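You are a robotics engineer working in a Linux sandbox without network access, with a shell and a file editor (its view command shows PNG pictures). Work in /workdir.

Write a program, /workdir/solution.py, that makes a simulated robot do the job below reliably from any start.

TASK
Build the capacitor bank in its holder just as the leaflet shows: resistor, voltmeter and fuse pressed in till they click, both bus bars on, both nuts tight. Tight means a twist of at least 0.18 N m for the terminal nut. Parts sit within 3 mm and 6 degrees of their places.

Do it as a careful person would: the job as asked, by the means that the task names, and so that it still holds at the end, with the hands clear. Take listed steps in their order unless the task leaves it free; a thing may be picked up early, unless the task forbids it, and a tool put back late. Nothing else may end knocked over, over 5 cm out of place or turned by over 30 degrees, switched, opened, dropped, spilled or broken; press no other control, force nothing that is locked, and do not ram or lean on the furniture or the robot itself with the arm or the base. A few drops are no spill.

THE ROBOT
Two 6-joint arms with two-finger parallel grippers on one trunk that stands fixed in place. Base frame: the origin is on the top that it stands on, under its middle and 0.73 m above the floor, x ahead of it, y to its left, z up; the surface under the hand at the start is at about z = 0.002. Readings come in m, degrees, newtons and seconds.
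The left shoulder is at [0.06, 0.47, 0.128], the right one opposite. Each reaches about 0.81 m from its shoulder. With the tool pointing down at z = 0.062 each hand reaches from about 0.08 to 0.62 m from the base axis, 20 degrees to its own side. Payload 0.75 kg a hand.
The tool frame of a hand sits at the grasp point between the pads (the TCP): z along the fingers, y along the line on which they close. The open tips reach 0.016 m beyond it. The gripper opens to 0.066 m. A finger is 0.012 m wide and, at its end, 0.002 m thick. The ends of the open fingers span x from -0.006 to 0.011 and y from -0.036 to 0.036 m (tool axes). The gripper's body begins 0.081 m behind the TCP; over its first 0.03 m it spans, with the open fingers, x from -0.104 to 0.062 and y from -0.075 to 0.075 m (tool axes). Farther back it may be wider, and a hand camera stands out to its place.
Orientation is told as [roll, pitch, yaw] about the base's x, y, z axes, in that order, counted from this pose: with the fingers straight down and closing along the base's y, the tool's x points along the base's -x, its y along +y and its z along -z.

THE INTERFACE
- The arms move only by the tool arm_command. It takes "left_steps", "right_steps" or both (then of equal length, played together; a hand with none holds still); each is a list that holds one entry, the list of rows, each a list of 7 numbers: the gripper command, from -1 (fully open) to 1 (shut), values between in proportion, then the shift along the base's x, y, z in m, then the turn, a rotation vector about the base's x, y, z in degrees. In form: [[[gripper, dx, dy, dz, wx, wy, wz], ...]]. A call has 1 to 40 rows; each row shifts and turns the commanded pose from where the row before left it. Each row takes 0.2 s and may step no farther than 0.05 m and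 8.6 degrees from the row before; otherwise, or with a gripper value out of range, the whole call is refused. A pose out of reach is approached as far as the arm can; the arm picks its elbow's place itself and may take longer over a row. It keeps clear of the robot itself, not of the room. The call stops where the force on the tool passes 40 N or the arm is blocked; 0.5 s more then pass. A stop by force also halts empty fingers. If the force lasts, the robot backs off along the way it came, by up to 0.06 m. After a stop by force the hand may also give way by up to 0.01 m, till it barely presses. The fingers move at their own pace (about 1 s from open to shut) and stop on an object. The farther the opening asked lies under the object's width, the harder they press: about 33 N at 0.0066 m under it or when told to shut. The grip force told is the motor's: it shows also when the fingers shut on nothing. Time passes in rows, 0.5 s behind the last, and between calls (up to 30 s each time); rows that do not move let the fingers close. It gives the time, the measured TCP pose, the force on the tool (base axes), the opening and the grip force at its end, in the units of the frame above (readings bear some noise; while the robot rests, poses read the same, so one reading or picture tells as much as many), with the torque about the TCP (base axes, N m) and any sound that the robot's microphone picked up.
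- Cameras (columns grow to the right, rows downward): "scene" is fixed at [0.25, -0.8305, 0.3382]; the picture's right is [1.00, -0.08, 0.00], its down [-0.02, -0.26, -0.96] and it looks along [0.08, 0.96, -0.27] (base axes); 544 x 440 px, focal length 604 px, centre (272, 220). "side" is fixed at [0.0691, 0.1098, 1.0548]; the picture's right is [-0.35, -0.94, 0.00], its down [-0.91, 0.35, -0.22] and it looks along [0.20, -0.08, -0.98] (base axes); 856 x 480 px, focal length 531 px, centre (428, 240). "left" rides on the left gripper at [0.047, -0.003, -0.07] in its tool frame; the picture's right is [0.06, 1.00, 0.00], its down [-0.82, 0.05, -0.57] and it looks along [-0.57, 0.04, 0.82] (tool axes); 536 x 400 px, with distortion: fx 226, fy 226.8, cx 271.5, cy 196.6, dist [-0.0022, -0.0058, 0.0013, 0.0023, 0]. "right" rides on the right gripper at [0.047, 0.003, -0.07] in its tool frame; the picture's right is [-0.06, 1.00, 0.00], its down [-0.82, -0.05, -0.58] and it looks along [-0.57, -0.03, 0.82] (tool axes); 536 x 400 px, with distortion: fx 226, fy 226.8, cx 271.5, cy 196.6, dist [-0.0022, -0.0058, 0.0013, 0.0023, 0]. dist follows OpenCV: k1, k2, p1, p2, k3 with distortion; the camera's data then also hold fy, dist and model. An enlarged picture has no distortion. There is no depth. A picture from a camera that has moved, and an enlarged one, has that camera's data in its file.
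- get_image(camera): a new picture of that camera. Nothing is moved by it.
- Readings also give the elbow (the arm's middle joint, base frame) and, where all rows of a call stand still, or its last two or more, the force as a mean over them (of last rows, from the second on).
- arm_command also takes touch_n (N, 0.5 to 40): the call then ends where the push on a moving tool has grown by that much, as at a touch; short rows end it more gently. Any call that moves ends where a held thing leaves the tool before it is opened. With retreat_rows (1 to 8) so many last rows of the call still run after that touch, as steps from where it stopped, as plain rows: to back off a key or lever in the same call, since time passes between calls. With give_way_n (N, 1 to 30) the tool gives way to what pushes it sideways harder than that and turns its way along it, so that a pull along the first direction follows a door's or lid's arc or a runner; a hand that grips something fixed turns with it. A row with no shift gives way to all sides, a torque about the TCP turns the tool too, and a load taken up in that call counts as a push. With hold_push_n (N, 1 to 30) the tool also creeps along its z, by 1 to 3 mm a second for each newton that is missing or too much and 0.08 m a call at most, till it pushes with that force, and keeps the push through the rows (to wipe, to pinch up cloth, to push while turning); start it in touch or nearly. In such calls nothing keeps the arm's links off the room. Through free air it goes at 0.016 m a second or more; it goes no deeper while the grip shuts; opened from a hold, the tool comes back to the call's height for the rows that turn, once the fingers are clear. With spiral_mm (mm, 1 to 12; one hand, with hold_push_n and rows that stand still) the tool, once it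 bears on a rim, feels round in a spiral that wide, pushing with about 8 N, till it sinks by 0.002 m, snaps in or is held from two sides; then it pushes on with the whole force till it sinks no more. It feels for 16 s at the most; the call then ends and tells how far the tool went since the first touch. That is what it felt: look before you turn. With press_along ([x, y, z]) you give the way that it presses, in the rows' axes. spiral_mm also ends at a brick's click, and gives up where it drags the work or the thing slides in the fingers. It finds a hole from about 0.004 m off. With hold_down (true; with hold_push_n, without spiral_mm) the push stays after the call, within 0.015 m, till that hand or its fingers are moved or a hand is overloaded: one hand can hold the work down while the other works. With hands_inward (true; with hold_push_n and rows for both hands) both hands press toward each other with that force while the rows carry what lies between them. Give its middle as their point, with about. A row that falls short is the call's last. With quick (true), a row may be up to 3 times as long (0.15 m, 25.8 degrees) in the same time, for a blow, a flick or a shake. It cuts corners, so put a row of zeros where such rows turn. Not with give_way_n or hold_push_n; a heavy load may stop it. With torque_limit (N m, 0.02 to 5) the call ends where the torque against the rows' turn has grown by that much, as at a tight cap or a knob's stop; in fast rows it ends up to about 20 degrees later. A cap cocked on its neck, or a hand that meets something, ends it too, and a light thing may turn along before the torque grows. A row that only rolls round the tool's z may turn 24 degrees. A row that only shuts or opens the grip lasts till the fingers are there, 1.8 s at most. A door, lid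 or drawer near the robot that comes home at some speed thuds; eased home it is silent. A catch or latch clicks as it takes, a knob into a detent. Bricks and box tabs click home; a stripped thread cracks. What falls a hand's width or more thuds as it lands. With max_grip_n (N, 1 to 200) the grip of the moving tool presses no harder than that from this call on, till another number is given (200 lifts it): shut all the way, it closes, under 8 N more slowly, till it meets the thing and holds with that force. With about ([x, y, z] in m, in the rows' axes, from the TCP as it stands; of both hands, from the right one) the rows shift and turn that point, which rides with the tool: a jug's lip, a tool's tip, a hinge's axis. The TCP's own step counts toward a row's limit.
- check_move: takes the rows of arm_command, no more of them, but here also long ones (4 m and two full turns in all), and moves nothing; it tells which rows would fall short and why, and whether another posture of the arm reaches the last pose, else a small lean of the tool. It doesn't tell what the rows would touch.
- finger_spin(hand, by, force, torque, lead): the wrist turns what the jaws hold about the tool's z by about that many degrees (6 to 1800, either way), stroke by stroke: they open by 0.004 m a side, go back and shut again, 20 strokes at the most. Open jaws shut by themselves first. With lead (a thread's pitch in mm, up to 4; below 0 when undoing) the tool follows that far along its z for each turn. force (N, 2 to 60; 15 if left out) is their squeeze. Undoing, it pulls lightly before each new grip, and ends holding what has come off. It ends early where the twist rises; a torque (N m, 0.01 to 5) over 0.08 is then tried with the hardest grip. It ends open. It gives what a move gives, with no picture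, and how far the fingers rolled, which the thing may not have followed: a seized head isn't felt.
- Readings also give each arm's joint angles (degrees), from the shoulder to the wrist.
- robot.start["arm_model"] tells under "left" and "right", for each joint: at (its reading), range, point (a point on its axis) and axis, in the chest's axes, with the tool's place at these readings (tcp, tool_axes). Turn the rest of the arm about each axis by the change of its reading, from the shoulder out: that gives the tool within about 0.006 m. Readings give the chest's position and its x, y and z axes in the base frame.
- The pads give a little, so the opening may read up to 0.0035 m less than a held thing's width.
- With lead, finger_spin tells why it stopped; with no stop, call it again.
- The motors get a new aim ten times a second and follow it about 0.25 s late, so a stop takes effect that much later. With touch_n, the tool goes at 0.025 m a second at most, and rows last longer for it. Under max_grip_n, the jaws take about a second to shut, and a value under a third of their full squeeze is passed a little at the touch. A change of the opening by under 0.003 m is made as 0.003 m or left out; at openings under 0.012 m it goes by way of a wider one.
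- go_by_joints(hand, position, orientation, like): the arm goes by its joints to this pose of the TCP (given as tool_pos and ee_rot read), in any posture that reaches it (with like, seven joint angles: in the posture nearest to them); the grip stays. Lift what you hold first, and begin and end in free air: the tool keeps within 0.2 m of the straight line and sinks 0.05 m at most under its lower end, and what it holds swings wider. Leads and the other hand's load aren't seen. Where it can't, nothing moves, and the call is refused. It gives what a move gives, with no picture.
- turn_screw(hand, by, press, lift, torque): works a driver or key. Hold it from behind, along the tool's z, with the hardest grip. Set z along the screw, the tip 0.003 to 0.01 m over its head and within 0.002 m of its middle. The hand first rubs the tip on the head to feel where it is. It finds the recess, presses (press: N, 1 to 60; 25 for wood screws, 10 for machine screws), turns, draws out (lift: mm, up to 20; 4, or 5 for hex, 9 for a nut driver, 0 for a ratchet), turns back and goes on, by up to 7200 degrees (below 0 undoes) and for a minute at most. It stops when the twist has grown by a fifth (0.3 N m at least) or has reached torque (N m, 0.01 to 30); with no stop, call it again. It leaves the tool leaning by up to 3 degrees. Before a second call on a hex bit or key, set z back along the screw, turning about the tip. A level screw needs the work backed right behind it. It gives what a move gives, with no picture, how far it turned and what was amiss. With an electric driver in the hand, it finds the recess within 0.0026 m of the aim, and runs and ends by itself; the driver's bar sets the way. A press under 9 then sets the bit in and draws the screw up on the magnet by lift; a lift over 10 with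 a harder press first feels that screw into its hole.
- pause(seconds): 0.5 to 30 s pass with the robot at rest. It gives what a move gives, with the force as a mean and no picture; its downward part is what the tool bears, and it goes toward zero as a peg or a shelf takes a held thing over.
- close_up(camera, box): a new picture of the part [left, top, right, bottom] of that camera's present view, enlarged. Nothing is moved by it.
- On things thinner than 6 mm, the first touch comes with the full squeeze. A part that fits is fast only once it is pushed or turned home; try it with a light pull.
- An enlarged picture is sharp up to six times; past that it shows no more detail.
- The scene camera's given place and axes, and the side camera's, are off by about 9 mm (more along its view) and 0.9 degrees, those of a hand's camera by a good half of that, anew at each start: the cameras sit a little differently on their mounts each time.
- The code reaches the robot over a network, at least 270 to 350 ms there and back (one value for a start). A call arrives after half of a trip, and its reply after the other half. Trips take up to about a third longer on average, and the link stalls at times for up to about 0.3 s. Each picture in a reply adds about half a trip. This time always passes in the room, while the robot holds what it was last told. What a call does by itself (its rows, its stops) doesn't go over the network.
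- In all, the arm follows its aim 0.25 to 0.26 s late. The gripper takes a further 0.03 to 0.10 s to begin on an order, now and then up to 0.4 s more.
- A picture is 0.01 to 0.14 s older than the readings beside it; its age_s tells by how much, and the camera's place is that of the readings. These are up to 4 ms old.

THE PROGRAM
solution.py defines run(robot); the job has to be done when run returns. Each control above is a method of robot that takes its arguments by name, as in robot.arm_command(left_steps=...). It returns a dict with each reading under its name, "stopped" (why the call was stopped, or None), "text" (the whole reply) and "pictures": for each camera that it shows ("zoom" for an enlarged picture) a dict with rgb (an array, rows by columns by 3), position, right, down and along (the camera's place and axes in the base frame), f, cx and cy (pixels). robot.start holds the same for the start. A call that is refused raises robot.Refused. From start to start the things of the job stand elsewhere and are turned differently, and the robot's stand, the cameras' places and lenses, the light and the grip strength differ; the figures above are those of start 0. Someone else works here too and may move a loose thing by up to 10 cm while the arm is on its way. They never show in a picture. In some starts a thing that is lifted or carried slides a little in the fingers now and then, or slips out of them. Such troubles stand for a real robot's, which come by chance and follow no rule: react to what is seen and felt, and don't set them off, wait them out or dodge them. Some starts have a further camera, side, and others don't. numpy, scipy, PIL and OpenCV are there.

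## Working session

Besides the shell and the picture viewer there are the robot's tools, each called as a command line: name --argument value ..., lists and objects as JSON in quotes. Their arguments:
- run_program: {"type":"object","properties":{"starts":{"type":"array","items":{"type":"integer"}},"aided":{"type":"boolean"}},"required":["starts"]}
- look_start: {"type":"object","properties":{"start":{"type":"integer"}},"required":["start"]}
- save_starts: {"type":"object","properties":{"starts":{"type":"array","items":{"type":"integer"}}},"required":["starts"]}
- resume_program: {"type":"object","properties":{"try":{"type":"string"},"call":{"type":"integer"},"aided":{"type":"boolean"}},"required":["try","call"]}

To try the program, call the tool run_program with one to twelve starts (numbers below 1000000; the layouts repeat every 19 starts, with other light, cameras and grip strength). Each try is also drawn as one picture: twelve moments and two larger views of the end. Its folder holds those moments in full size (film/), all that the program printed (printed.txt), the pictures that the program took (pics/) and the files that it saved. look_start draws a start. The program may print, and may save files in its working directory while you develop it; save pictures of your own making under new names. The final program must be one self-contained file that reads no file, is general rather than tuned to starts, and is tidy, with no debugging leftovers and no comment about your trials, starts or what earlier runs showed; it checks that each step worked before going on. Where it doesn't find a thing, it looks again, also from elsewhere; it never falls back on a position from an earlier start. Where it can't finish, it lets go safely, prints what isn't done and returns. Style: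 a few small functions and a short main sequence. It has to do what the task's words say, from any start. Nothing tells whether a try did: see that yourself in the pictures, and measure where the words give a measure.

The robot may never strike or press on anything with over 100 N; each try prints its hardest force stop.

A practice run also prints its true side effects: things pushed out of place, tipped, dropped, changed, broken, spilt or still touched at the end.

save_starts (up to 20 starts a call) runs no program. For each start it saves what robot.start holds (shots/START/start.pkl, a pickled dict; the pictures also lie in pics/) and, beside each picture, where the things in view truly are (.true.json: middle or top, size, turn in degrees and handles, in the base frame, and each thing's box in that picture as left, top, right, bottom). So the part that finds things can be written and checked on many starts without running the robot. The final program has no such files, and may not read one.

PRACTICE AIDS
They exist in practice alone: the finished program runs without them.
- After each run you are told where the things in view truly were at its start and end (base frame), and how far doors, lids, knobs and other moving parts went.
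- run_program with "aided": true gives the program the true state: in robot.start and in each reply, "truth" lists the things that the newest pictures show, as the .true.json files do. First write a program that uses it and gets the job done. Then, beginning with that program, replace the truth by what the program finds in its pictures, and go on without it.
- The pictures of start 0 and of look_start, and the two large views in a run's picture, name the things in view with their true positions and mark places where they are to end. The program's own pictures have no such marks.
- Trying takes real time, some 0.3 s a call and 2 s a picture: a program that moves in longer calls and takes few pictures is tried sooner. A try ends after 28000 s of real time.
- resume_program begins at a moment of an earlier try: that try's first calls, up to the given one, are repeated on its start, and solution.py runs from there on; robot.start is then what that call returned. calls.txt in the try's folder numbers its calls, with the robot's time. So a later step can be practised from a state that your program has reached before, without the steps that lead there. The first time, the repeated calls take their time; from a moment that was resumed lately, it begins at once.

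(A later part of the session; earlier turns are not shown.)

```bash
cd /workdir; cat src/sa_assembly.py; cat src/s8_finder.py
```

```text
# ---------------------------------------------------------------- fitting the parts into the holder

CLICKING = ("resistor", "voltmeter", "fuse")
NUDGES = [pose(np.array(shift) * MM) for shift in ((1.5, 0, 0), (-1.5, 0, 0), (0, 1.5, 0), (0, -1.5, 0))]
STROKE = 155
TWIST_SEATED, TWIST_ENOUGH, TWIST_SOUGHT = 0.12, 0.24, 0.29


def line_up(bench, move):
    """Hover over the place and look at the part and the holder; returns where the place is seen."""
    arm, part = move.arm, move.part
    come_down(arm, move.goal @ inv(part.held), carry(part.held, part.kind.foot), part.kind.entry + 0.015)
    check_hold(move)
    slid = twist(part.held @ move.grasp)
    if norm(slid[3:]) > (4 if part.kind.name == "nut" else 20) * DEG:
        raise Trouble(f"the {part.kind.name} has turned in the fingers")
    view = arm.view(carry(move.goal, lattice((-0.07, -0.07, 0), (0.07, 0.07, 0), 1)))
    others = bench.scene(part)[1:] + [arm.fingers(), (part.kind.shape, arm.tool @ part.held)]
    return place_seen(bench, view, move.goal, others)


def has_caught(arm):
    """Give the nut its first turn, and try with a light pull whether the thread has taken it."""
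    arm.roll(STROKE, 10, torque_limit=TWIST_SEATED)
    arm.relax()
    height = arm.tool[2, 3]
    for _ in range(3):
        arm.trim(raised(arm.tool, 0.004), TIPS)
    return arm.tool[2, 3] - height < 2 * MM


def press(move, goal):
    """Push the held part straight down into this place; returns whether it went in."""
    arm, kind = move.arm, move.part.kind
    target, points = goal @ inv(move.part.held), carry(move.part.held, kind.foot)
    if kind.name in CLICKING:
        return push(arm, target, points, 0.032, 0.005)
    push(arm, target, points, 0.007, 0.005)
    height = arm.miss(target, points)[1]
    return height < kind.entry and has_caught(arm) if kind.name == "nut" else height < 0.004


def insert(bench, move):
    """Bring the gripped part into its place, a little turned or to one side if it catches; returns that place."""
    arm, part, kind = move.arm, move.part, move.part.kind
    below = raised(levelled(part.pose), move.goal[2, 3] - part.pose[2, 3])
    if bench.entered_place(part) == move.place and press(move, below):
        return below
    bring(bench, move)
    for nudge in [*spin("z", (0, 0, 5, -5) if kind.name == "can" else (0, 0)), *NUDGES]:
        goal = line_up(bench, move) @ nudge
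        close_in(arm, goal @ inv(part.held), carry(part.held, kind.foot), kind.entry + 0.002, 0.8 * MM)
        if press(move, goal):
            return goal
    raise Trouble(f"the {kind.name} does not go into its place")


def grip_again(move, goal):
    """Let the nut go, roll the hand back and take the nut anew."""
    arm = move.arm
    arm.relax()
    arm.set_opening(move.width + 0.01)
    arm.roll(-STROKE, 22)
    yaw = heading((inv(goal) @ arm.tool @ inv(move.grasp))[:, 0])
    close_in(arm, goal @ spin("z", yaw) @ move.grasp, TIPS, 0.002, 2 * MM)
    grip(move)


def wring(arm):
    """Turn on by degrees till the twist is reached or the fingers begin to slide off.

    Returns the least twist once the slack is taken up, and the greatest.
    """
    start, twists = arm.tool[:2, 3], []
    for _ in range(9):
        arm.roll(arm.joints[5] + 4, 2, rest=3)
        twists.append(arm.reply[arm.name + "_moment"][2])
        if twists[-1] >= TWIST_SOUGHT or norm(arm.tool[:2, 3] - start) > 2 * MM:
            break
    return min(twists[1:] or twists), max(twists)


def screw_on(move, goal):
    """Run the nut down its stud, stroke by stroke, till it has borne the twist in three grips."""
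    arm, proofs, seated = move.arm, 0, False
    move.part.pose, move.part.held = goal, None
    for _ in range(25):
        grip_again(move, goal)
        if seated:
            least, greatest = wring(arm)
            seated = least > TWIST_SEATED
            proofs = proofs + (greatest > TWIST_ENOUGH) if seated else 0
            if proofs == 3:
                return arm.relax()
        else:
            arm.roll(STROKE, 10, torque_limit=TWIST_SEATED)
            seated = bool(arm.reply["stopped"])
    raise Trouble("the nut does not get tight")


def seen_seated(bench, move):
    """The part as a look finds it, if it has gone all the way into its place."""
    kind = move.part.kind
    bench.forget(move.part)
    part = look_into(bench, kind, move.goal)
    if part is None:
        raise Lost(f"the {kind.name} is not seen in its place")
    if carry(inv(move.goal) @ part.pose, kind.foot)[:, 2].max() > 0.0045:
        raise Trouble(f"the {kind.name} does not sit in its place")
    return part


def fit_in(bench, move):
    """Put the part into its place, and hear it click or see that it stays there."""
    kind, clicks = move.part.kind, move.arm.clicks
    take(bench, move)
    goal = insert(bench, move)
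    if kind.name == "nut":
        screw_on(move, goal)
    let_go(move)
    if kind.name in CLICKING and move.arm.clicks <= clicks:
        raise Trouble(f"the {kind.name} has not clicked")
    part = move.part if kind.name in CLICKING else seen_seated(bench, move)
    part.pose, part.place = move.goal, move.place


def put_aside(bench, move):
    """Set the part down at a stop on its way, and see how it stands there."""
    part, has_fallen = move.part, bench.is_upset and not move.part.is_upright
    take(bench, move)
    bring(bench, move)
    set_down(move, move.goal)
    look_at(bench, move)
    if has_fallen:
        bench.forget(part)
        identify(bench, part.kind, part.pose)


def recover(bench, move, is_lost):
    """After a trouble, put back what is still held, let go, and note what is no longer known.

    After more than one at the same spot the neighbours are in doubt too: one may have been moved into the way.
    """
    part = move.part
    in_doubt = bench.loose_near(move.arm.tool[:3, 3]) if bench.mishaps_with(part) else []
    bench.mishaps += [part.pose @ move.grasp, move.goal @ move.grasp]
    is_lost = is_lost or part.held is not None
    with contextlib.suppress(Trouble):
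        if is_holding(move):
            put_back(bench, move)
    with contextlib.suppress(Trouble):
        if move.arm.grip > 0.99:
            let_go(move)
    bench.is_upset |= is_lost and part.is_touched
    for unknown in [other for other in in_doubt if other is not part] + [part] * is_lost:
        bench.forget(unknown)


def easiest_move(bench, kind):
    """The easiest move with a loose part of this kind, if there is any; what lies on the holder is taken first."""
    if bench.lost is not None or not bench.loose(kind):
        with contextlib.suppress(Trouble):
            find_parts(bench)
    moves = [move for move in (plan(bench, part) for part in bench.loose(kind)) if move.cost < np.inf]
    return min(moves, key=lambda move: (-bench.floor(move.part.middle), move.cost), default=None)


def next_move(bench, kind):
    """The easiest move, planned anew if a look shows that things around it have been moved."""
    move = easiest_move(bench, kind)
    if move is not None:
        with contextlib.suppress(Trouble):
            review(bench, move)
    return move if bench.lost is None else easiest_move(bench, kind)


def install(bench, kind):
    """Fill one place of this kind, trying anew after each trouble."""
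    to_fill, misses = len(bench.free_places(kind)), 0
    for _ in range(24):
        move = next_move(bench, kind)
        if move is None and misses:
            raise Trouble(f"no {kind.name} is found within reach")
        if move is None:
            bench.is_upset, misses = True, 1
            continue
        try:
            move.part.is_touched = False
            (put_aside if move.place is None else fit_in)(bench, move)
        except Trouble as trouble:
            print("trying again:", trouble)
            recover(bench, move, isinstance(trouble, Lost))
        if len(bench.free_places(kind)) < to_fill:
            return
    raise Trouble(f"the {kind.name} could not be fitted")


def run(robot):
    arms = [Arm(robot, name) for name in ("left", "right")]
    to_do = [kind for kind in KINDS.values() for _ in kind.places]
    try:
        for arm in arms:
            park(arm)
        bench = Bench(arms, calibrate(arms))
        while to_do:
            install(bench, to_do[0])
            to_do.pop(0)
        print("The capacitor bank is built.")
    except Trouble as trouble:
        print(f"Stopped, as {trouble}. Not fitted:", ", ".join(kind.name for kind in to_do))
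    for arm in arms:
        with contextlib.suppress(Trouble):
            park(arm)


# ---------------------------------------------------------------- finding the parts

ON_TABLE, LEANING = [4 * MM] * 3 + [2.5 * DEG] * 3, [7 * MM] * 3 + [9 * DEG] * 3
SEEN, CLEARLY_SEEN = 0.55, 0.7


def evidence(colours, paint):
    """How much each colour looks like this paint."""
    if paint == "black":
        return -colours[..., 2] - 0.5 * norm(colours[..., :2])
    a, b = PAINT_FEATURES[paint][:2] / norm(PAINT_FEATURES[paint][:2])
    return colours[..., :2] @ (a, b) - 1.5 * np.abs(colours[..., :2] @ (-b, a))


def has_its_colour(view, kind, T, scene, leeway=28):
    """Whether the picture has the part's main hue, to within so many degrees, where the part should be."""
    pixels = view.project(carry(T, lattice(kind.middle - kind.size / 2, kind.middle + kind.size / 2, 0.004)))
    paints, _, owners = view.cast(pixels, [(kind.shape, T)] + scene)
    pixels = pixels[(paints == kind.paint) & (owners == 0) & view.inside(pixels)]
    if kind.paint == "black" or not len(pixels):
        return len(pixels) > 0
    colour = sample(view.features, pixels).mean((0, 1))
    return norm(colour[:2]) > 0.035 and abs(wrapped(heading(colour) - heading(PAINT_FEATURES[kind.paint]))) < leeway


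def uncovered(view, scene):
    """Which pixels show none of the known things, the holder's plate and rings apart."""
    mask = np.ones(view.rgb.shape[:2], np.uint8)
    for shape, T in scene:
        for paint, corners, _ in shape.solids:
            if paint not in ("plate", "wall", "rim"):
                cv2.fillConvexPoly(mask, cv2.convexHull(view.project(carry(T, corners)).astype(np.int32)), 0)
    return cv2.erode(mask, np.ones((5, 5), np.uint8))


def spots(view, kind, scene, allowed, most):
    """Where on the table patches of the part's paint and size stand out: (point, yaws to try)."""
    step = 2 * MM
    colours, seen, places = from_above(view, kind.level, step)
    seen *= cv2.remap(uncovered(view, scene), view.project(places).astype(np.float32), None, cv2.INTER_NEAREST)
    length, width = kind.size[:2] / step
    like = np.where(seen > 0, evidence(colours, kind.paint), -1).astype(np.float32)
    like = cv2.morphologyEx(like, cv2.MORPH_CLOSE, np.ones((int(0.8 * width) | 1,) * 2, np.uint8))
    like = cv2.morphologyEx(like + 2 - 2 * seen, cv2.MORPH_TOPHAT, np.ones((int(width + 16) | 1,) * 2, np.uint8))
    like = 0.15 * np.tanh(like / 0.15) * seen
    best, turns = np.zeros_like(like), np.zeros_like(like)
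    cells = np.stack(np.meshgrid(*[np.arange(-int(length / 2) - 4, int(length / 2) + 5)] * 2, 0, indexing="ij"), -1)
    for yaw in range(0, 180, 3) if kind.is_long else [0]:
        x, y, _ = np.abs(np.moveaxis(carry(spin("z", -yaw), cells[:, :, 0]), -1, 0))
        core = (x < length / 2) & (y < width / 2) if kind.is_long else np.hypot(x, y) < (length + width) / 4
        flank = cv2.dilate(core.astype(np.uint8), np.ones((7, 7), np.uint8)) > core
        match = cv2.filter2D(like, -1, core / core.sum() - 0.5 * flank / flank.sum(), borderType=cv2.BORDER_CONSTANT)
        best, turns = np.maximum(best, match), np.where(match > best, yaw, turns)
    steep = view.camera[2, 3] > 0.7 * norm(places[..., :2] - view.camera[:2, 3])
    best *= allowed(places) & steep
    for _ in range(most):
        cell = np.unravel_index(best.argmax(), best.shape)
        if best[cell] > 0.02:
            yield places[cell], turns[cell] + np.array([0, 180]) if kind.is_long else ROUND
        best[norm(places - places[cell]) < 0.012 + kind.size[0] / 2] = 0


def likest(view, kind, guesses, scene, reach):
    """These poses, each shifted by up to reach (m) to explain the colours best, with their correlations, best first."""
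    corners = [view.project(carry(T, kind.shape.corners)) for T in guesses]
    middle = carry(guesses[0], kind.middle)
    per_mm = view.scale(middle) * MM
    cell = max(1, per_mm * (1.5 if kind.is_long or kind.name == "can" else 0.7))
    low = np.min(corners, (0, 1)) - 7 * per_mm
    mask = np.zeros((((np.max(corners, (0, 1)) + 7 * per_mm - low) / cell).astype(int) + 1)[::-1], np.uint8)
    cv2.fillConvexPoly(mask, cv2.convexHull(((np.vstack(corners) - low) / cell).astype(np.int32)), 1)
    mask = cv2.dilate(mask, np.ones((int(10 * per_mm / cell) | 1,) * 2, np.uint8))
    pixels = np.argwhere(mask)[:, ::-1] * cell + low
    inside = view.inside(pixels)
    free = uncovered(view, scene)[tuple(pixels[inside].astype(int).T[::-1])] > 0
    if free.sum() < 0.5 * len(pixels):
        return [(guesses[0], 0.0)]
    pixels = pixels[inside][free]
    steps = np.arange(-round(reach / MM * per_mm / cell), round(reach / MM * per_mm / cell) + 1) * cell
    shifts = np.array(list(itertools.product(steps, steps)))
    seen = sample(view.features, pixels + shifts[:, None])
    paints = np.array([view.cast(pixels, [(kind.shape, T)])[0] for T in guesses])
    drawn = np.tile(np.median(seen[len(shifts) // 2][(paints == "").mean(0) > 0.5], 0), paints.shape + (1,))
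    for paint in {solid[0] for solid in kind.shape.solids}:
        drawn[paints == paint] = PAINT_FEATURES[paint]
    seen, drawn = ((a - a.mean(1, keepdims=True)).reshape(len(a), -1) for a in (seen, drawn))
    match = (drawn @ seen.T) / (norm(drawn)[:, None] * norm(seen) + 1e-9)
    moves = view.on_level(view.project(middle) + shifts[match.argmax(1)], middle[2]) - middle
    return [(pose(moves[k]) @ guesses[k], match[k].max()) for k in np.argsort(-match.max(1), kind="stable")]


def guess_pose(bench, view, kind, point, yaws, scene):
    """How a part of this kind may lie near the point: poses and their correlations, best first."""
    point = np.r_[point[:2], bench.floor(point)]
    guesses = np.vstack([kind.resting(rest, point, yaws[:1] if kind.any_yaw and abs(rest[2, 2]) > 0.9 else yaws)
                         for rest in kind.rests + kind.tumbles * bench.is_upset])
    return likest(view, kind, guesses, scene, 0.005 + 0.2 * min(kind.size[0], 0.05))


def lettering(view, T, scene):
    """How well the resistor's words show on its top at this pose: below 0 if it is blank, 0 if it is out of sight."""
    top = lattice((-20, -5, 22), (20, 5, 22), 0.5)
    inked = (np.abs(top[:, 1]) < 2.2) & (np.searchsorted(np.ravel(LETTERING), top[:, 0]) % 2 == 1)
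    pixels, eye = view.project(carry(T, top * MM)), carry(inv(T), view.camera[:3, 3]) - top.mean(0) * MM
    if eye[2] < 0.3 * norm(eye) or view.cast(pixels, [(SHAPES["resistor"], T)] + scene)[2].any():
        return 0
    paleness = sample(view.features, pixels)[:, 0, 0]
    return paleness[inked].mean() - paleness[~inked].mean() - 0.03


def settle(view, kind, T, scene, reach=0.01):
    """A part that rests at about this pose, or leans on something there, fitted: its pose and found share."""
    T, share = locate(view, kind.shape, levelled(T), pose(carry(T, kind.middle)), reach, 3 if kind.is_long else 20,
                      ON_TABLE, scene)
    if 0.4 < share < CLEARLY_SEEN:
        leaning, more = T, share
        for _ in range(2):
            leaning, more, _ = fit([view], kind.shape, leaning, LEANING, 0.004, scene)
        T, share = (leaning, more) if more > share + 0.1 else (T, share)
    if kind.name == "resistor":
        T = max(T @ kind.lookalikes, key=lambda turned: lettering(view, turned, scene))
    return T, share


def likeliest(view, kind, guesses, scene, reach=0.01):
    """Of these (pose, merit), the best when the found share of its outline is added: pose, merit and share."""
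    fits = [(*settle(view, kind, T, scene, reach), match) for T, match in guesses]
    T, share, match = max(fits, key=lambda found: found[1] + found[2])
    return T, match, share


def viewpoint(bench, kind, T):
    """An arm and its joint angles for a clear, slanting look at a part: at a bar's side, or at a lying can's end."""
    middle, tilts = carry(T, kind.middle), np.array([-35, -20, 0, 35])
    backs = np.array([pose((-0.015, 0, -0.125 / np.cos(tilt * DEG))) for tilt in tilts])
    tools = (pose(middle) @ spin("z", ROUND)[:, None] @ spin("y", tilts) @ DOWN @ backs).reshape(-1, 4, 4)
    eyes = carry(tools, bench.arms[0].mount[:3, 3])
    sights = (eyes - middle) / norm(eyes - middle)[:, None]
    cost = np.abs(np.arccos(sights[:, 2]) - 0.35)
    if kind.is_long or kind.name == "resistor":
        cost = 5 * (0.45 - np.abs(np.cross(sights, T[:3, 0])[:, 2])).clip(0) - np.abs(tools[:, :3, 1] @ T[:3, 0])
    elif kind.name == "can" and abs(T[2, 2]) < 0.5:
        cost = 5 * (0.55 - np.abs(sights @ T[:3, 2])).clip(0)
    obstacles = bench.obstacles()
    sight_lines = middle + sights[:, None] * np.arange(0.02, 0.12, 0.01)[:, None]
    cost += 2 * np.exp(-clearance(sight_lines, obstacles).clip(-0.005) / 0.01)
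    cost += 10 * np.exp(-clearance(carry(tools, hand_points(FULL_OPENING)), obstacles) / 0.008)
    cost += sum(np.exp(-norm(eyes - eye) / 0.04) for eye in bench.failed_looks)
    options = []
    for arm in bench.arms:
        joints = joints_for(arm.shoulder, tools)
        effort = np.abs(joints - arm.joints).max(1) / 300 + 0.3 * is_parked(arm)
        options += zip(np.where(arm.margins(joints).min(1) > 0, cost + effort, np.inf), [arm] * len(tools), joints)
    return min(options, key=lambda option: option[0])


def close_look(bench, kind, T):
    """A picture of what lies at this pose, taken from near by, and the known things that may hide it."""
    cost, arm, joints = viewpoint(bench, kind, T)
    if cost > 8:
        raise Trouble(f"the {kind.name} cannot be seen from near by")
    travel(bench, arm, joints, hand_points(arm.open_to(FULL_OPENING)))
    around_it = carry(T, kind.middle) + lattice(-np.ones(3), np.ones(3), 2) * (0.012 + kind.size.max() / 2)
    return arm.view(around_it), bench.scene() + [arm.fingers()]


def examine(bench, kind, T):
    """Take a close look at what may be a part, and return it if it is one."""
    view, scene = close_look(bench, kind, T)
    middle, turns = carry(T, kind.middle), heading(T[:, 0]) + np.array(ROUND)
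    near = spots(view, kind, scene, lambda p: norm(p - middle) < 0.13, 1) if kind.is_long else [(middle, turns)]
    for point, yaws in near:
        guesses, count = guess_pose(bench, view, kind, point, yaws, scene), 1 + 5 * bench.is_upset
        guesses = guesses[:count] + [guess for guess in guesses[count:] if guess[0][2, 2] > 0.9][:1]
        T = likeliest(view, kind, guesses, scene, max(0.01, 0.6 * kind.size.min()))[0]
        lookalikes = likest(view, kind, T @ kind.lookalikes, scene, 0.001)
        T, match, share = likeliest(view, kind, lookalikes if kind.is_long else lookalikes[:2], scene)
        is_clear = share > max(CLEARLY_SEEN, 1.1 - match) and bench.bears(Part(kind, T))
        if is_clear and has_its_colour(view, kind, T, scene, 28 if bench.is_own(point) else 13):
            return Part(kind, T)
    bench.failed_looks.append(view.camera[:3, 3])


def place_seen(bench, view, goal, others):
    """Where this picture shows a place of the holder."""
    holder, share, _ = fit([view], HOLDER, bench.holder, [2 * MM] * 3 + [0.5 * DEG] * 3, 0.003, others)
    return holder @ inv(bench.holder) @ goal if share > 0.5 else goal


def look_into(bench, kind, goal):
    """Look whether a part stands in or on this place; notes and returns it if so."""
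    view, scene = close_look(bench, kind, goal)
    seen = place_seen(bench, view, goal, scene[1:] + [(kind.shape, goal)])
    guesses = [(seen, 0.05), (raised(seen, 0.7 * kind.entry), 0)]
    guesses += [(seen @ flip, 0) for flip in kind.lookalikes[1:] if kind.is_long]
    T, _, share = likeliest(view, kind, guesses, scene)
    if share > SEEN and has_its_colour(view, kind, T, scene):
        return bench.note(Part(kind, goal @ inv(seen) @ T))
    bench.failed_looks.append(view.camera[:3, 3])


def overlook(bench, arm, joints):
    """A wide picture from there, and the fingers in it."""
    travel(bench, arm, joints, hand_points(arm.open_to(FULL_OPENING)))
    return arm.view(), arm.fingers()


def review(bench, move):
    """Look down on where the move takes and leaves its part, and forget the neighbours that are no longer there."""
    for point in [move.part.middle] + [move.goal[:3, 3]] * (move.place is None):
        neighbours = [part for part in bench.loose_near(point) if part is not move.part]
        if neighbours:
            view, fingers = overlook(bench, move.arm, aimed(move.arm, point * (1, 1, 0), 0.27))
            for part in neighbours:
                if fit([view], part.kind.shape, part.pose, ON_TABLE, 0.004, bench.scene(part) + [fingers])[1] < SEEN:
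                    bench.forget(part)


def glimpses(bench, kind, views, radius):
    """Poses at which these pictures may show a part of this kind, the likeliest first.

    Beyond the job's own stretch of the table, only this radius around the place of a lost part counts.
    """
    def allowed(places):
        x, y = places[..., 0], places[..., 1] - bench.holder[1, 3]
        strayed = bench.lost is not None and norm((places - bench.lost)[..., :2]) < radius
        return (x > 0.03) & (x < np.where(np.abs(y) < 0.11, LEAFLET_FOOT, 0.6)) & (bench.is_own(places) | strayed)

    found = []
    for view, fingers in views:
        scene = bench.scene() + [fingers]
        for point, yaws in spots(view, kind, scene, allowed, 2 + len(kind.places)):
            T, match = guess_pose(bench, view, kind, point, yaws, scene)[0]
            T, share, _ = fit([view], kind.shape, T, ON_TABLE, 0.004, scene)
            if match + share > 1 and match > 0.3:
                found.append((match + share + bench.is_own(point), T))
    return [T for _, T in sorted(found, key=lambda f: -f[0])]


def searches(bench):
    """Rounds of looks: first around the place where a part was lost, then over the whole table in several ways."""
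    def over(x, y, roll=0):
        arm = bench.arms[int(y < 0)]
        return arm, arm.reachable(flat(x, y, 0.27, roll) @ DOWN)

    if bench.lost is not None:
        arm = bench.arms[int(bench.lost[1] < 0)]
        yield [(arm, aimed(arm, bench.lost * (1, 1, 0), 0.27, 0, 0, roll)) for roll in (-45, 45)]
    for rows in (((0.11, 0.2), (0.28, 0.2), (0.44, 0.18)), ((0.44, 0.3), (0.36, 0.06), (0.2, 0.08), (0.22, 0.36))):
        yield [over(x, side * y) for side in (1, -1) for x, y in rows[::side]]
    yield [over(x, side * y, -side * 90) for side in (1, -1) for x in (0.18, 0.4) for y in (0.04, 0.2, 0.38)]


def identify(bench, kind, T):
    """Note the part that lies at about this pose, if there is one; a fallen one gets a second look."""
    with contextlib.suppress(Trouble):
        part = examine(bench, kind, T)
        if part and bench.is_upset and not part.is_upright:
            part = examine(bench, kind, part.pose) or part
        if part:
            bench.note(part)


def search_views(bench, kind, views, radius):
    """Examine what these pictures suggest, till no part of this kind is missing."""
    tried = []
    for T in glimpses(bench, kind, views, radius):
        middle = carry(T, kind.middle)
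        known = [distances(middle, block) < 0.003 for block in blocks(bench.scene()[1:])]
        if kind in bench.missing() and not any(known + [norm(middle - point) < 0.015 for point in tried]):
            tried.append(middle)
            identify(bench, kind, T)


def find_parts(bench):
    """Look till every part is known, or every way of looking has been tried."""
    for kind in bench.missing():
        for goal in bench.free_places(kind).values():
            if bench.lost is not None and norm((carry(goal, kind.middle) - bench.lost)[:2]) < 0.025:
                look_into(bench, kind, goal)
    for count, looks in enumerate(searches(bench)):
        views = [overlook(bench, arm, joints) for arm, joints in looks if bench.missing()]
        for kind in sorted(bench.missing(), key=lambda kind: -kind.size.max()):
            search_views(bench, kind, views, 0.13 + 0.08 * count)
    bench.lost = None
```

```bash
cd /workdir; cat src/s6_bench.py src/s7_planner.py
```

```text
# ---------------------------------------------------------------- the parts, their places and what stands in the way

PAD_TIP = np.array([3.3, 0, 16.7]) * MM
LEAFLET_FOOT = 0.515
ROUND = range(0, 360, 15)
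UPRIGHT, ON_SIDE, UPSIDE_DOWN, OTHER_SIDE = spin("x", (0, 90, 180, 270))
ON_END, ABOUT_FACE = spin("y", 90), spin("z", 180)


class Kind:
    """A kind of part. Lengths are given in mm.

    pinches: (point, frame whose y is the closing line, width); passes: how far the fingertips may pass the point;
    places: (x, y, z, yaw) in the holder; entry: how deep it goes into or onto its place; flips: motions after which
    it looks much the same; rests: how it is laid out on a table; tumbles: how else it may lie after a fall.
    """

    def __init__(self, name, pinches, passes, places, entry, flips, rests, tumbles, any_yaw=False, pad=PAD_TIP):
        self.name, self.shape, self.entry, self.any_yaw = name, SHAPES[name], entry * MM, any_yaw
        self.places = [flat(x * MM, y * MM, z * MM, yaw) for x, y, z, yaw in places]
        self.rests, self.tumbles = rests, tumbles
        options = [(pose(np.array(point) * MM) @ frame @ spin("y", pitch) @ DOWN @ pose((0, 0, depth * MM) - pad),
                    width * MM, 1 - depth / max(passes))
                   for (point, frame, width), pitch, depth in itertools.product(pinches, range(-180, 180, 10), passes)]
        self.grasps, self.widths, self.shallow = map(np.array, zip(*options))
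        low, high = self.shape.corners.min(0), self.shape.corners.max(0)
        self.middle, self.size = (low + high) / 2, high - low
        self.bounds, self.foot = lattice(low, high, 0.03), lattice(low, high * (1, 1, 0) + low * (0, 0, 1), 0.3)
        self.surround = lattice(low - 0.008, high + 0.008, 0.1)
        self.lookalikes = pose(self.middle * (1, 0, 1)) @ np.array([UPRIGHT, *flips]) @ pose(-self.middle * (1, 0, 1))
        self.paint, self.is_long = self.shape.solids[0][0], self.size[0] > 0.1
        self.level = 0.004 if self.is_long else np.ptp(carry(rests[-1], self.shape.corners)[:, 2]) / 2 + 0.003

    def resting(self, rest, point, yaws):
        """The poses of the part when it rests this way up, with its middle over a point of a level surface."""
        poses = spin("z", yaws) @ rest
        poses[:, :3, 3] += point - carry(poses, self.middle) * (1, 1, 0)
        return raised(poses, point[2] - carry(poses[0], self.shape.corners)[:, 2].min())


def from_the_top(tools):
    """Whether a hand comes from above and closes along the level."""
    return (tools[..., 2, 2] < -0.48) & (np.abs(tools[..., 2, 1]) < 0.2)


def around(point, widths, frame=UPRIGHT):
    return [(point, frame @ spin("z", yaw), width) for yaw, width in widths.items()]


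def bar_kind(name, place):
    pinches = around((-27, 0, 16), {0: 12, 90: 28, 180: 12, 270: 28})
    flips = [pose((x * MM, 0, 0)) @ turn for x in (0, -54, 54) for turn in (UPRIGHT, ABOUT_FACE)][1:]
    return Kind(name, pinches, (7, 3), [place], 11.7, flips, [UPRIGHT], [ON_SIDE, OTHER_SIDE])


KINDS = {kind.name: kind for kind in [
    Kind("resistor", around((0, 0, 14.5), {0: 15, 90: 50, 180: 15, 270: 50})
         + around((0, 0, 11), {0: 22, 180: 22}, ON_SIDE), (0.5, 3, 5), [(-85, FRONT_ROW, 0, 0)], 6.7,
         [spin(axis, 180) for axis in "yzx"], [UPRIGHT, ON_SIDE], [ON_END]),
    Kind("voltmeter", around((0, 0, 15), {0: 26, 90: 48, 180: 26, 270: 48})
         + around((0, 0, 12.3), {0: 24.5, 180: 24.5}, ON_SIDE), (3, 5.5), [(0, FRONT_ROW, 0, 0)], 6.7,
         [ABOUT_FACE], [UPRIGHT], [ON_SIDE, UPSIDE_DOWN, OTHER_SIDE, ON_END]),
    Kind("fuse", around((0, 0, 21), dict.fromkeys(ROUND, 18)), (2.5, 6), [(85, FRONT_ROW, 0, 0)], 11.8,
         [UPSIDE_DOWN], [UPRIGHT, ON_SIDE], [], any_yaw=True),
    Kind("can", around((0, 0, 42), dict.fromkeys(ROUND, 40)), (8,), [(x, 0, 0, 0) for x in RINGS], 14,
         [*spin("z", range(10, 360, 10)), *(pose((0, 0, -10.5 * MM)) @ UPSIDE_DOWN @ spin("z", ROUND))],
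         [UPRIGHT], [ON_END, OTHER_SIDE]),
    bar_kind("black bar", (-27, -10, 63.3, 0)),
    bar_kind("red bar", (27, 10, 63.3, 180)),
    Kind("nut", around((0, 0, 11.5), dict.fromkeys(ROUND, 27.5)), (1.5, 6),
         [(*at, 66.3, 0) for at in POSTS.values()], 8.7, [], [UPRIGHT], [ON_SIDE, UPSIDE_DOWN], any_yaw=True,
         pad=PAD_TIP * (0, 1, 1)),
]}


def levelled(T):
    """The pose, turned about its origin so that one of its axes is upright, if that axis nearly is."""
    axis = np.abs(T[2, :3]).argmax()
    turn = np.cross(T[:3, axis] * np.sign(T[2, axis]), (0, 0, 1))
    return pose(T[:3, 3]) @ pose(turn=turn * (norm(turn) < 8 * DEG)) @ pose(-T[:3, 3]) @ T


class Part:
    """pose: where it last stood; held: its pose in the tool's frame, while in a hand; place: the one it fills."""

    def __init__(self, kind, T):
        self.kind, self.pose, self.held, self.place = kind, T, None, None
        self.is_touched = False

    @property
    def middle(self):
        return carry(self.pose, self.kind.middle)

    @property
    def is_upright(self):
        return self.pose[2, 2] > 0.9

    @property
    def bottom(self):
        return carry(self.pose, self.kind.shape.corners)[:, 2].min()


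def hand_points(opening):
    """Points on the fingers, then on the gripper's rail, camera, bracket and wrist, in the tool's frame."""
    finger = [(x, y, 16.7 - back) for back in (0, 8, 17, 27, 39, 51)
              for x in (-3 - 0.45 * back, 3.3, 9.6 + 0.32 * back) for y in (0, 2.5 + 0.42 * back)]
    finger = np.array(finger) * MM + (0, opening / 2, 0)
    return np.vstack([finger, finger * (1, -1, 1), HAND_BODY])


HAND_BODY = np.vstack([lattice((-24, -75, -68), (24, 75, -68), 30), lattice((42, -10, -64), (55, 10, -64), 20),
                       lattice((63, -10, -76), (63, 10, -76), 20), lattice((-96, -24, -86), (-56, 24, -86), 25),
                       lattice((-106, -24, -106), (-106, 24, -106), 25),
                       lathe([(52, z) for z in range(-110, -281, -34)], angles=np.arange(0, 360, 30))]) * MM


def distances(points, block):
    """How far the points lie outside a block: (pose, half size, whether it is round about its z)."""
    T, half, is_round = block
    over = np.abs(carry(inv(T), points)) - half
    if is_round:
        over = np.stack([norm(over[..., :2] + half[:2]) - half[0], over[..., 2]], -1)
    return norm(np.maximum(over, 0)) + np.minimum(over.max(-1), 0)


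def blocks(scene):
    return [(T @ pose(middle), half, is_round) for shape, T in scene for middle, half, is_round in shape.blocks]


def slab(foot, low, high):
    """The room of a leaflet whose foot runs along y at this x and which leans back."""
    middle = pose((foot, (low + high) / 2, 0)) @ spin("y", 28) @ pose((0.1, 0, 0.1))
    return middle, np.array([0.1, (high - low) / 2, 0.21]), False


class Bench:
    """What is known of the table: the holder, the parts, and the room that belongs to other things.

    lost: where a part was last seen; is_upset: a part may have fallen; mishaps: poses of the tool that went wrong.
    """

    def __init__(self, arms, holder):
        self.arms, self.holder, self.parts = arms, holder, []
        self.lost, self.is_upset, self.mishaps, self.failed_looks = None, False, [], []

    def missing(self):
        return [kind for kind in KINDS.values() if sum(part.kind is kind for part in self.parts) < len(kind.places)]

    def loose(self, kind):
        return [part for part in self.parts if part.kind is kind and part.place is None]

    def forget(self, part):
        self.parts = [other for other in self.parts if other is not part]
        self.lost = part.middle

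    def note(self, part):
        self.parts.append(part)
        self.lost = self.lost if self.missing() else None
        return part

    def mishaps_with(self, part):
        return sum(norm(tool[:3, 3] - part.middle) < 0.04 for tool in self.mishaps)

    def loose_near(self, point):
        return [part for part in self.parts
                if part.place is None and norm(carry(part.pose, part.kind.bounds) - point).min() < 0.18]

    def is_own(self, points):
        """Whether these points lie on the stretch of the table that belongs to this job."""
        return np.abs(points[..., 1] - self.holder[1, 3] - 0.04) < 0.41

    def floor(self, point):
        """The height of the table or of the holder's plate under this point."""
        x, y, _ = carry(inv(self.holder), point) / MM
        return PLATE_TOP if abs(x) < 155 and -82 < y < 38 else MM

    def bears(self, part):
        """Whether the part is where something can bear it: low over the table, or anywhere on the holder."""
        floor = self.floor(part.middle)
        return -0.006 < part.bottom - floor < (0.08 if floor == PLATE_TOP else 0.009)

    def scene(self, without=None):
        return [(HOLDER, self.holder)] + [(p.kind.shape, p.pose) for p in self.parts if p is not without]

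    def obstacles(self, without=None):
        y, low, high = self.holder[1, 3], -0.8, 0.8
        for depth, beside, _ in (point for part in self.parts for point in carry(part.pose, part.kind.bounds)):
            if depth > LEAFLET_FOOT + 0.015 and abs(beside - y) > 0.15:
                low, high = (low, min(high, beside - 0.04)) if beside > y else (max(low, beside + 0.04), high)
        fixed = [slab(LEAFLET_FOOT, low, high), slab(0.39, y + 0.42, 1), slab(LEAFLET_FOOT, -1, y - 0.38),
                 (pose((0.3, y + 0.75, 0)), np.array([0.3, 0.25, 0.1]), False),
                 (pose((0.4, y - 0.63, 0)), np.array([0.2, 0.25, 0.04]), False),
                 (np.eye(4), np.array([0.055, 0.055, 1]), True)]
        fixed += [(pose((0.06, side * 0.47, 0)), np.array([0.095, 0.095, 0.17]), True) for side in (-1, 1)]
        return fixed + blocks(self.scene(without))

    def free_places(self, kind):
        taken = [part.place for part in self.parts if part.kind is kind]
        return {k: self.holder @ T for k, T in enumerate(kind.places) if k not in taken}

    def entered_place(self, part):
        """The free place in or on which the part already stands, if any."""
        kind = part.kind
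        for k, goal in self.free_places(kind).items():
            off = twist(inv(goal) @ part.pose)
            tilt = np.arccos(min(goal[:3, 2] @ part.pose[:3, 2], 1)) if kind.any_yaw else norm(off[3:])
            if norm(off[:2]) < 0.005 and abs(off[2]) < kind.entry + 0.004 and tilt < 10 * DEG:
                return k


def clearance(points, obstacles, floor=-1.0, most=0.04):
    """The least distance of each set of points (last but one axis) from the obstacles that rise above the floor."""
    cloud = points.reshape(-1, 3).T.copy()
    least, low, high = np.full(cloud.shape[1], most), cloud.min(1) - most, cloud.max(1) + most
    for block in obstacles:
        middle, extent = block[0][:3, 3], np.abs(block[0][:3, :3]) @ block[1]
        if middle[2] + extent[2] > floor + MM and np.all((middle + extent > low) & (middle - extent < high)):
            near = np.flatnonzero(cloud[2] < middle[2] + extent[2] + most)
            for axis in (1, 0):
                near = near[np.abs(cloud[axis][near] - middle[axis]) < extent[axis] + most]
            least[near] = np.minimum(least[near], distances(cloud[:, near].T, block))
    return least.reshape(points.shape[:-1]).min(-1)


# ---------------------------------------------------------------- choosing arms, grasps and stops on the way

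DRAWN_BACK = pose((0, 0, -0.045))


def approach_opening(width):
    return np.minimum(width + 0.016, FULL_OPENING)


def grasp_costs(bench, kind, T, floor, obstacles, fitting):
    """For each arm and grasp, how awkward it is to hold a part at this pose; fitting: it is being put in its place."""
    arms, tools = bench.arms, T @ kind.grasps
    lean = np.arccos(np.clip(-tools[:, 2, 2], -1, 1)) / DEG
    costs = np.full((len(arms), len(tools)), np.inf)
    is_screwing = fitting and kind.name == "nut"
    usable = from_the_top(tools) & ((lean < 3) & (kind.shallow == 0) if is_screwing else lean < 90 - 45 * fitting)
    for width in np.unique(kind.widths[usable]):
        chosen = np.flatnonzero(usable & (kind.widths == width))
        hand = hand_points(width + 0.008 if fitting else approach_opening(width))
        points = carry(tools[chosen], np.vstack([hand + share * DRAWN_BACK[:3, 3] for share in (1, 0.5, 0)]))
        heights = points[..., 2] - floor
        cost = 5 * np.exp(-clearance(points, obstacles, floor) / (4 * MM)) + 0.5 * kind.shallow[chosen]
        cost += (lean[chosen] / (25 if fitting else 45)) ** 2 + 0.3 * (width > 0.045)
        cost += (2 + 2 * fitting) * (kind.is_long and width > 0.02)
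        cost += np.exp((1.5 * MM - heights.min(1).clip(-0.01)) / (0.5 * MM))
        cost += np.exp((0.012 - heights[:, -len(HAND_BODY):].min(1)) / 0.005)
        for mishap in bench.mishaps:
            cost += 0.6 * np.exp(-norm(twist(inv(mishap) @ tools[chosen]) / np.repeat((0.03, 25 * DEG), 3)) ** 2)
        for own, arm in zip(costs, arms):
            joints = joints_for(arm.shoulder, raised(tools[chosen], 0.025))
            margins = arm.margins(joints) / (2.5, 5, 7, 8, 4, 8)
            margins[:, 4] = np.minimum(margins[:, 4], (joints[:, 4] - 20) / 10)
            own[chosen] = 3 * is_screwing * (joints[:, 5] > -30)
            own[chosen] += np.where(margins.min(1) > 0.4, cost + 2 * np.exp(-margins.clip(0)).sum(1), np.inf)
    return costs


def stops(bench, part, obstacles):
    """Roomy poses on the table between the arms at which a part can be set down to be taken anew."""
    kind, mat_edge = part.kind, bench.holder[0, 3] - 0.166
    rests = [UPRIGHT] + [levelled(part.pose)] * (not part.is_upright) + [ON_SIDE] * int(part.pose[2, 2] < -0.9)
    for x, y in itertools.product((0.15, 0.245), (-0.1, 0, 0.1)):
        spots = lattice((x - 0.03, y - 0.04, 0), (x + 0.03, y + 0.04, 0), 0.011)
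        dislike = 0.2 * norm(spots - (x, y, 0)) + 0.02 * (np.abs(spots[:, 0] - mat_edge) < 0.02)
        for turned in np.vstack([kind.resting(rest, (0, 0, MM), range(0, 360, 30)) for rest in rests]):
            room = clearance(spots[:, None] + carry(turned, kind.bounds), obstacles, 0.002, 0.03)
            best = np.argmax(room - dislike)
            if room[best] > 0.01:
                yield pose(spots[best]) @ turned


STOP_COST = 1.5
Move = collections.namedtuple("Move", "cost part arm grasp width goal place")


def plan(bench, part):
    """The first move of the easiest way to bring the part to a free place; place is None for a stop on the table."""
    kind, obstacles, entered = part.kind, bench.obstacles(part), bench.entered_place(part)
    goals = [(T @ spin("z", yaw), k) for k, T in bench.free_places(kind).items()
             for yaw in (ROUND if kind.any_yaw else [0])]
    if entered is not None:
        goals = [min(goals, key=lambda goal: (goal[1] != entered, norm(twist(inv(goal[0]) @ part.pose)[3:])))]
    taking = grasp_costs(bench, kind, part.pose, part.bottom, obstacles, False)
    totals = np.array([grasp_costs(bench, kind, T, T[2, 3] + 0.0067 * (kind.name != "nut"), obstacles, True)
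                       for T, _ in goals])
    if entered is None and (taking + totals).min() > STOP_COST + 1:
        places = list(stops(bench, part, obstacles))
        costs = np.array([grasp_costs(bench, kind, T, MM, obstacles, False) for T in places])
        costs = costs.reshape(-1, *taking.shape)
        direct = onward = totals.min(0)
        for _ in range(4):
            via = costs + (costs + onward).min((1, 2), keepdims=True) + STOP_COST
            onward = np.minimum(direct, via.min(0, initial=np.inf))
        goals, totals = goals + [(T, None) for T in places], np.concatenate([totals, via])
    totals = totals + taking
    goal, arm, grasp = np.unravel_index(totals.argmin(), totals.shape)
    return Move(totals.min(), part, bench.arms[arm], kind.grasps[grasp], kind.widths[grasp], *goals[goal])
```

```bash
cd /workdir; cat src/s9_handling.py src/s0_geometry.py; cat dev/q7.py; cat dev/ed.py
```

```text
# ---------------------------------------------------------------- picking up, carrying and setting down

TRAVEL_HEIGHT = 0.105
IN_HAND = np.array([(3 * MM, MM, 3 * MM), (2 * DEG, 4 * DEG, 2 * DEG)])
TIPS = PAD_TIP + lattice((-0.004, -0.01, 0), (0.004, 0.01, 0), 0.02)


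class Lost(Trouble):
    """The part is not where it should be."""


def aloft(arm, tool, points):
    """Joint angles over this pose at which all these points of the tool are at the height for travel."""
    for _ in range(2):
        tool = raised(tool, max(TRAVEL_HEIGHT - carry(tool, points)[:, 2].min(), 0))
        joints = arm.reachable(tool)
        tool = tool_at(arm.shoulder, joints)
    return joints


def travel(bench, arm, end, points, without=None):
    """Go up, then over to these joint angles on the first way that keeps these points of the tool clear."""
    def room(way):
        joints = np.vstack([np.linspace(a, b, 12) for a, b in zip(way, way[1:])])
        return clearance(carry(tool_at(arm.shoulder, joints), points), obstacles, most=0.015).min()

    park(bench.arms[arm is bench.arms[0]])
    start, obstacles = aloft(arm, arm.tool, points), bench.obstacles(without)
    higher = [arm.reachable(raised(tool_at(arm.shoulder, joints), 0.04)) for joints in (start, end)]
    ways = [[start, end], [start, *higher, end]]
    for x, y in ((0.28, 0.15), (0.24, 0.25), (0.3, 0.05)):
        turning = arm.reachable(pose((x, y * np.sign(arm.shoulder[1]), 0.18)) @ DOWN)
        ways.append([start, np.r_[turning[:5], start[5] + turning[0] - start[0]].clip(*arm.limits),
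                     np.r_[turning[:5], end[5] + turning[0] - end[0]].clip(*arm.limits), end])
    arm.follow(max(ways, key=room), pace=0.03)


def come_down(arm, target, points, height):
    """Go to this height over the target, ending with a sinking elbow and the shoulder at rest."""
    arm.follow([arm.reachable(raised(target, height + 0.018)), arm.poised(target, points, height + 0.007),
                arm.poised(target, points, height)], rest=1, pace=0.012)
    arm.relax(slice(2))


def close_in(arm, target, points, height, within):
    """Go in short steps to this height over the target, till the points are lined up with it."""
    short = 0
    for _ in range(9):
        beside, over = arm.miss(target, points)
        if short > 0.013 or -2 * MM < over - height < 1.5 * MM and beside < within:
            break
        short = max(short + arm.trim(raised(target, max(min(over, height), over - 0.004, height - MM)), points), 0)
    beside, over = arm.miss(target, points)
    if beside > 0.005 or over > height + 0.005:
        raise Trouble("something is in the hand's way")


def push(arm, target, points, effort, step):
    """Sink toward the target and past it till it clicks, or the hand has fallen short by the effort (m) in all."""
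    clicks, short = arm.clicks, 0
    for _ in range(20):
        short = max(short + arm.trim(raised(target, max(arm.miss(target, points)[1] - step, -0.012)), points), 0)
        if short > effort or arm.clicks > clicks or arm.reply["stopped"]:
            break
    arm.relax()
    return arm.clicks > clicks


def look_at(bench, move):
    """Fit the part anew from where the hand is; returns whether it lies about as it was thought to."""
    arm, part, kind = move.arm, move.part, move.part.kind
    T, share = settle(arm.view(carry(part.pose, kind.surround)), kind, part.pose, bench.scene(part) + [arm.fingers()])
    change = twist(pose(-kind.middle) @ inv(part.pose) @ T @ pose(kind.middle))
    is_unchanged = norm(change[:3]) < 0.008 and norm(change[3:]) < 45 * DEG
    if share < SEEN or kind.is_long and not is_unchanged:
        raise Lost(f"the {kind.name} is not where it was")
    part.pose = T
    return is_unchanged


def confirm(bench, move):
    if not look_at(bench, move):
        raise Trouble(f"the {move.part.kind.name} does not lie as it was thought to")


def grip(move):
    move.part.is_touched = True
    move.arm.set_opening(0)
    if abs(move.arm.opening + 0.001 - move.width) > 0.004:
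        raise Lost(f"the fingers missed the {move.part.kind.name}")


def take(bench, move):
    """Look at the part twice on the way down, and grip it. Each mishap at this spot makes the fingers open less."""
    arm, part = move.arm, move.part
    hand = hand_points(arm.open_to(approach_opening(move.width) - 0.003 * min(bench.mishaps_with(part), 3)))
    travel(bench, arm, aloft(arm, part.pose @ move.grasp @ pose((0, 0, -0.07)), hand), hand, part)
    confirm(bench, move)
    arm.follow([arm.reachable(part.pose @ move.grasp @ DRAWN_BACK)])
    confirm(bench, move)
    target = part.pose @ move.grasp
    come_down(arm, target, TIPS, 0.007)
    close_in(arm, target, TIPS, 0, 1.3 * MM)
    grip(move)
    part.held = inv(arm.tool) @ part.pose


def is_holding(move):
    return move.part.held is not None and move.arm.opening > move.width - 0.008


def check_hold(move):
    """See how the part lies in the fingers now; it can slide and turn along their faces."""
    arm, part, kind = move.arm, move.part, move.part.kind
    if not is_holding(move):
        raise Lost(f"the {kind.name} slipped out of the fingers")
    slid = twist(part.held @ move.grasp) * (1, 0, 1, 0, 1, 0)
    held = pose(slid[:3], slid[3:]) @ inv(move.grasp)
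    view, spread = arm.view(carry(arm.tool @ held, kind.surround)), np.sqrt(IN_HAND ** 2 @ held[:3, :3] ** 2).ravel()
    faces = arm.tool @ pose(PAD_TIP / 2) @ ON_SIDE
    T, share = locate(view, kind.shape, arm.tool @ held, faces, 0.009, 20, spread, [arm.fingers()])
    if share < 0.45:
        raise Trouble(f"the {kind.name} is not seen in the hand")
    part.held = inv(arm.tool) @ T


def carry_to(bench, move, goal):
    arm, part = move.arm, move.part
    points = np.vstack([hand_points(arm.opening), carry(part.held, part.kind.bounds)])
    travel(bench, arm, aloft(arm, goal @ inv(part.held), points), points, part)


def bring(bench, move):
    """Lift the part and carry it over its goal, with a look at it before and after."""
    move.arm.follow([move.arm.reachable(raised(move.arm.tool, 0.025))], pace=0.01)
    check_hold(move)
    carry_to(bench, move, move.goal)
    check_hold(move)


def let_go(move):
    """Open the fingers, unless they are shut on nothing, and draw back."""
    arm, part = move.arm, move.part
    if part.held is not None:
        part.pose, part.held = arm.tool @ part.held, None
    if arm.opening > 0.003:
        arm.set_opening(min(move.width + 0.01, FULL_OPENING))
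    arm.follow([arm.reachable(arm.tool @ DRAWN_BACK)], pace=0.012)


def set_down(move, goal):
    arm, part = move.arm, move.part
    target, points = goal @ inv(part.held), carry(part.held, part.kind.bounds)
    come_down(arm, target, points, 0.012)
    close_in(arm, target, points, 0.004, 0.004)
    push(arm, target, points, 0.006, 0.0035)
    let_go(move)


def put_back(bench, move):
    """Lower the part onto the spot that it came from, feeling for the table, since it may have slid far."""
    arm, part = move.arm, move.part
    target, points = part.pose @ inv(part.held), carry(part.held, part.kind.bounds)
    arm.relax()
    if arm.miss(target, points)[0] > 0.025 or arm.miss(target, points)[1] > 0.04:
        carry_to(bench, move, part.pose)
        come_down(arm, target, points, 0.03)
    push(arm, target, points, 0.007, 0.0035)
"""Builds the capacitor bank: resistor, voltmeter and fuse, then the cans, the bus bars and the terminal nuts.

Every thing is located by fitting its shape to the pictures of the hand cameras. The holder serves to calibrate
both arms. A part that cannot go straight to its place is set down and taken anew, and one that is lost is sought.
"""
import collections
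import contextlib
import itertools

import cv2
import numpy as np
from scipy.optimize import least_squares
from scipy.spatial import ConvexHull
from scipy.spatial.transform import Rotation

MM = 0.001
DEG = np.pi / 180


# ---------------------------------------------------------------- poses (4 x 4 matrices, or stacks of them)

def pose(shift=(0, 0, 0), turn=(0, 0, 0)):
    """The pose with this shift (m) and this rotation vector (rad)."""
    T = np.eye(4)
    T[:3, :3] = cv2.Rodrigues(np.array(turn, float))[0]
    T[:3, 3] = shift
    return T


def spin(axis, degrees):
    """The turn about the axis "x", "y" or "z"."""
    angle = np.asarray(degrees) * DEG
    i, j = {"x": (1, 2), "y": (2, 0), "z": (0, 1)}[axis]
    T = np.tile(np.eye(4), angle.shape + (1, 1))
    T[..., i, i] = T[..., j, j] = np.cos(angle)
    T[..., j, i], T[..., i, j] = np.sin(angle), -np.sin(angle)
    return T


def flat(x, y, z, yaw):
    return pose((x, y, z)) @ spin("z", yaw)


def raised(T, height):
    return pose((0, 0, height)) @ T


def inv(T):
    out = np.array(T)
    out[..., :3, :3] = T[..., :3, :3].swapaxes(-1, -2)
    out[..., :3, 3:] = -out[..., :3, :3] @ T[..., :3, 3:]
    return out


def carry(T, points):
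    points = np.asarray(points)
    return points @ T[..., :3, :3].swapaxes(-1, -2) + (T[..., :3, 3] if points.ndim == 1 else T[..., None, :3, 3])


def twist(T):
    """Shift and rotation vector of a pose, as six numbers."""
    return np.concatenate([T[..., :3, 3], Rotation.from_matrix(T[..., :3, :3]).as_rotvec()], -1)


def heading(direction):
    return np.arctan2(direction[..., 1], direction[..., 0]) / DEG


def wrapped(degrees):
    return (degrees + 180) % 360 - 180


def norm(v):
    return np.linalg.norm(v, axis=-1)


def lattice(low, high, spacing):
    axes = [np.linspace(a, b, int(np.ceil((b - a) / spacing)) + 1) for a, b in zip(low, high)]
    return np.array(list(itertools.product(*axes)))
import os; os.environ['SRC']='s*_*.py'
from core import *
from fits import loadfit
for run,ck,f,name in(('040_start342',150,'174_resisxxxxxxxx','resistor'),('040_start346',267,'355_fusexxxxxxx','fuse')):
    b=loadckpt(f'/workdir/runs/{run}/ckpt/{ck}.pkl'); d=loadfit(f'/workdir/runs/{run}/fits/{f}.pkl'); k=KINDS[name]
    p=Part(k,d['out']); b.parts.append(p); print(p.pose[:3,:3],p.middle,p.bottom,b.bears(p))
    ob=b.obstacles(p); c=grasp_costs(b,k,p.pose,p.bottom,ob,False); print('taking',np.isfinite(c).sum(1),c.min(1))
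    tools=p.pose@k.grasps; u=from_the_top(tools); print('usable',u.sum(),np.unique(k.widths[u]), np.unique(np.abs(tools[:,2,1]).round(2)))
    m=plan(b,p); print(m.cost)
    for arm in b.arms:
        j=joints_for(arm.shoulder,raised(tools[u],.025)); mg=arm.margins(j); i=np.argsort(-mg.min(1))[:4]; print(arm.name,j[i],mg[i].min(1),tools[u][i][:,:3,2])
def sub(f,a,b,n=1):
    f='/workdir/'+f; s=open(f).read(); assert a in s,(f,a); open(f,'w').write(s.replace(a,b) if n==0 else s.replace(a,b,n))
def between(f,a,b,new):
    f='/workdir/'+f; s=open(f).read(); i=s.index(a); j=s.index(b,i) if b else len(s); open(f,'w').write(s[:i]+new+s[j:])
```

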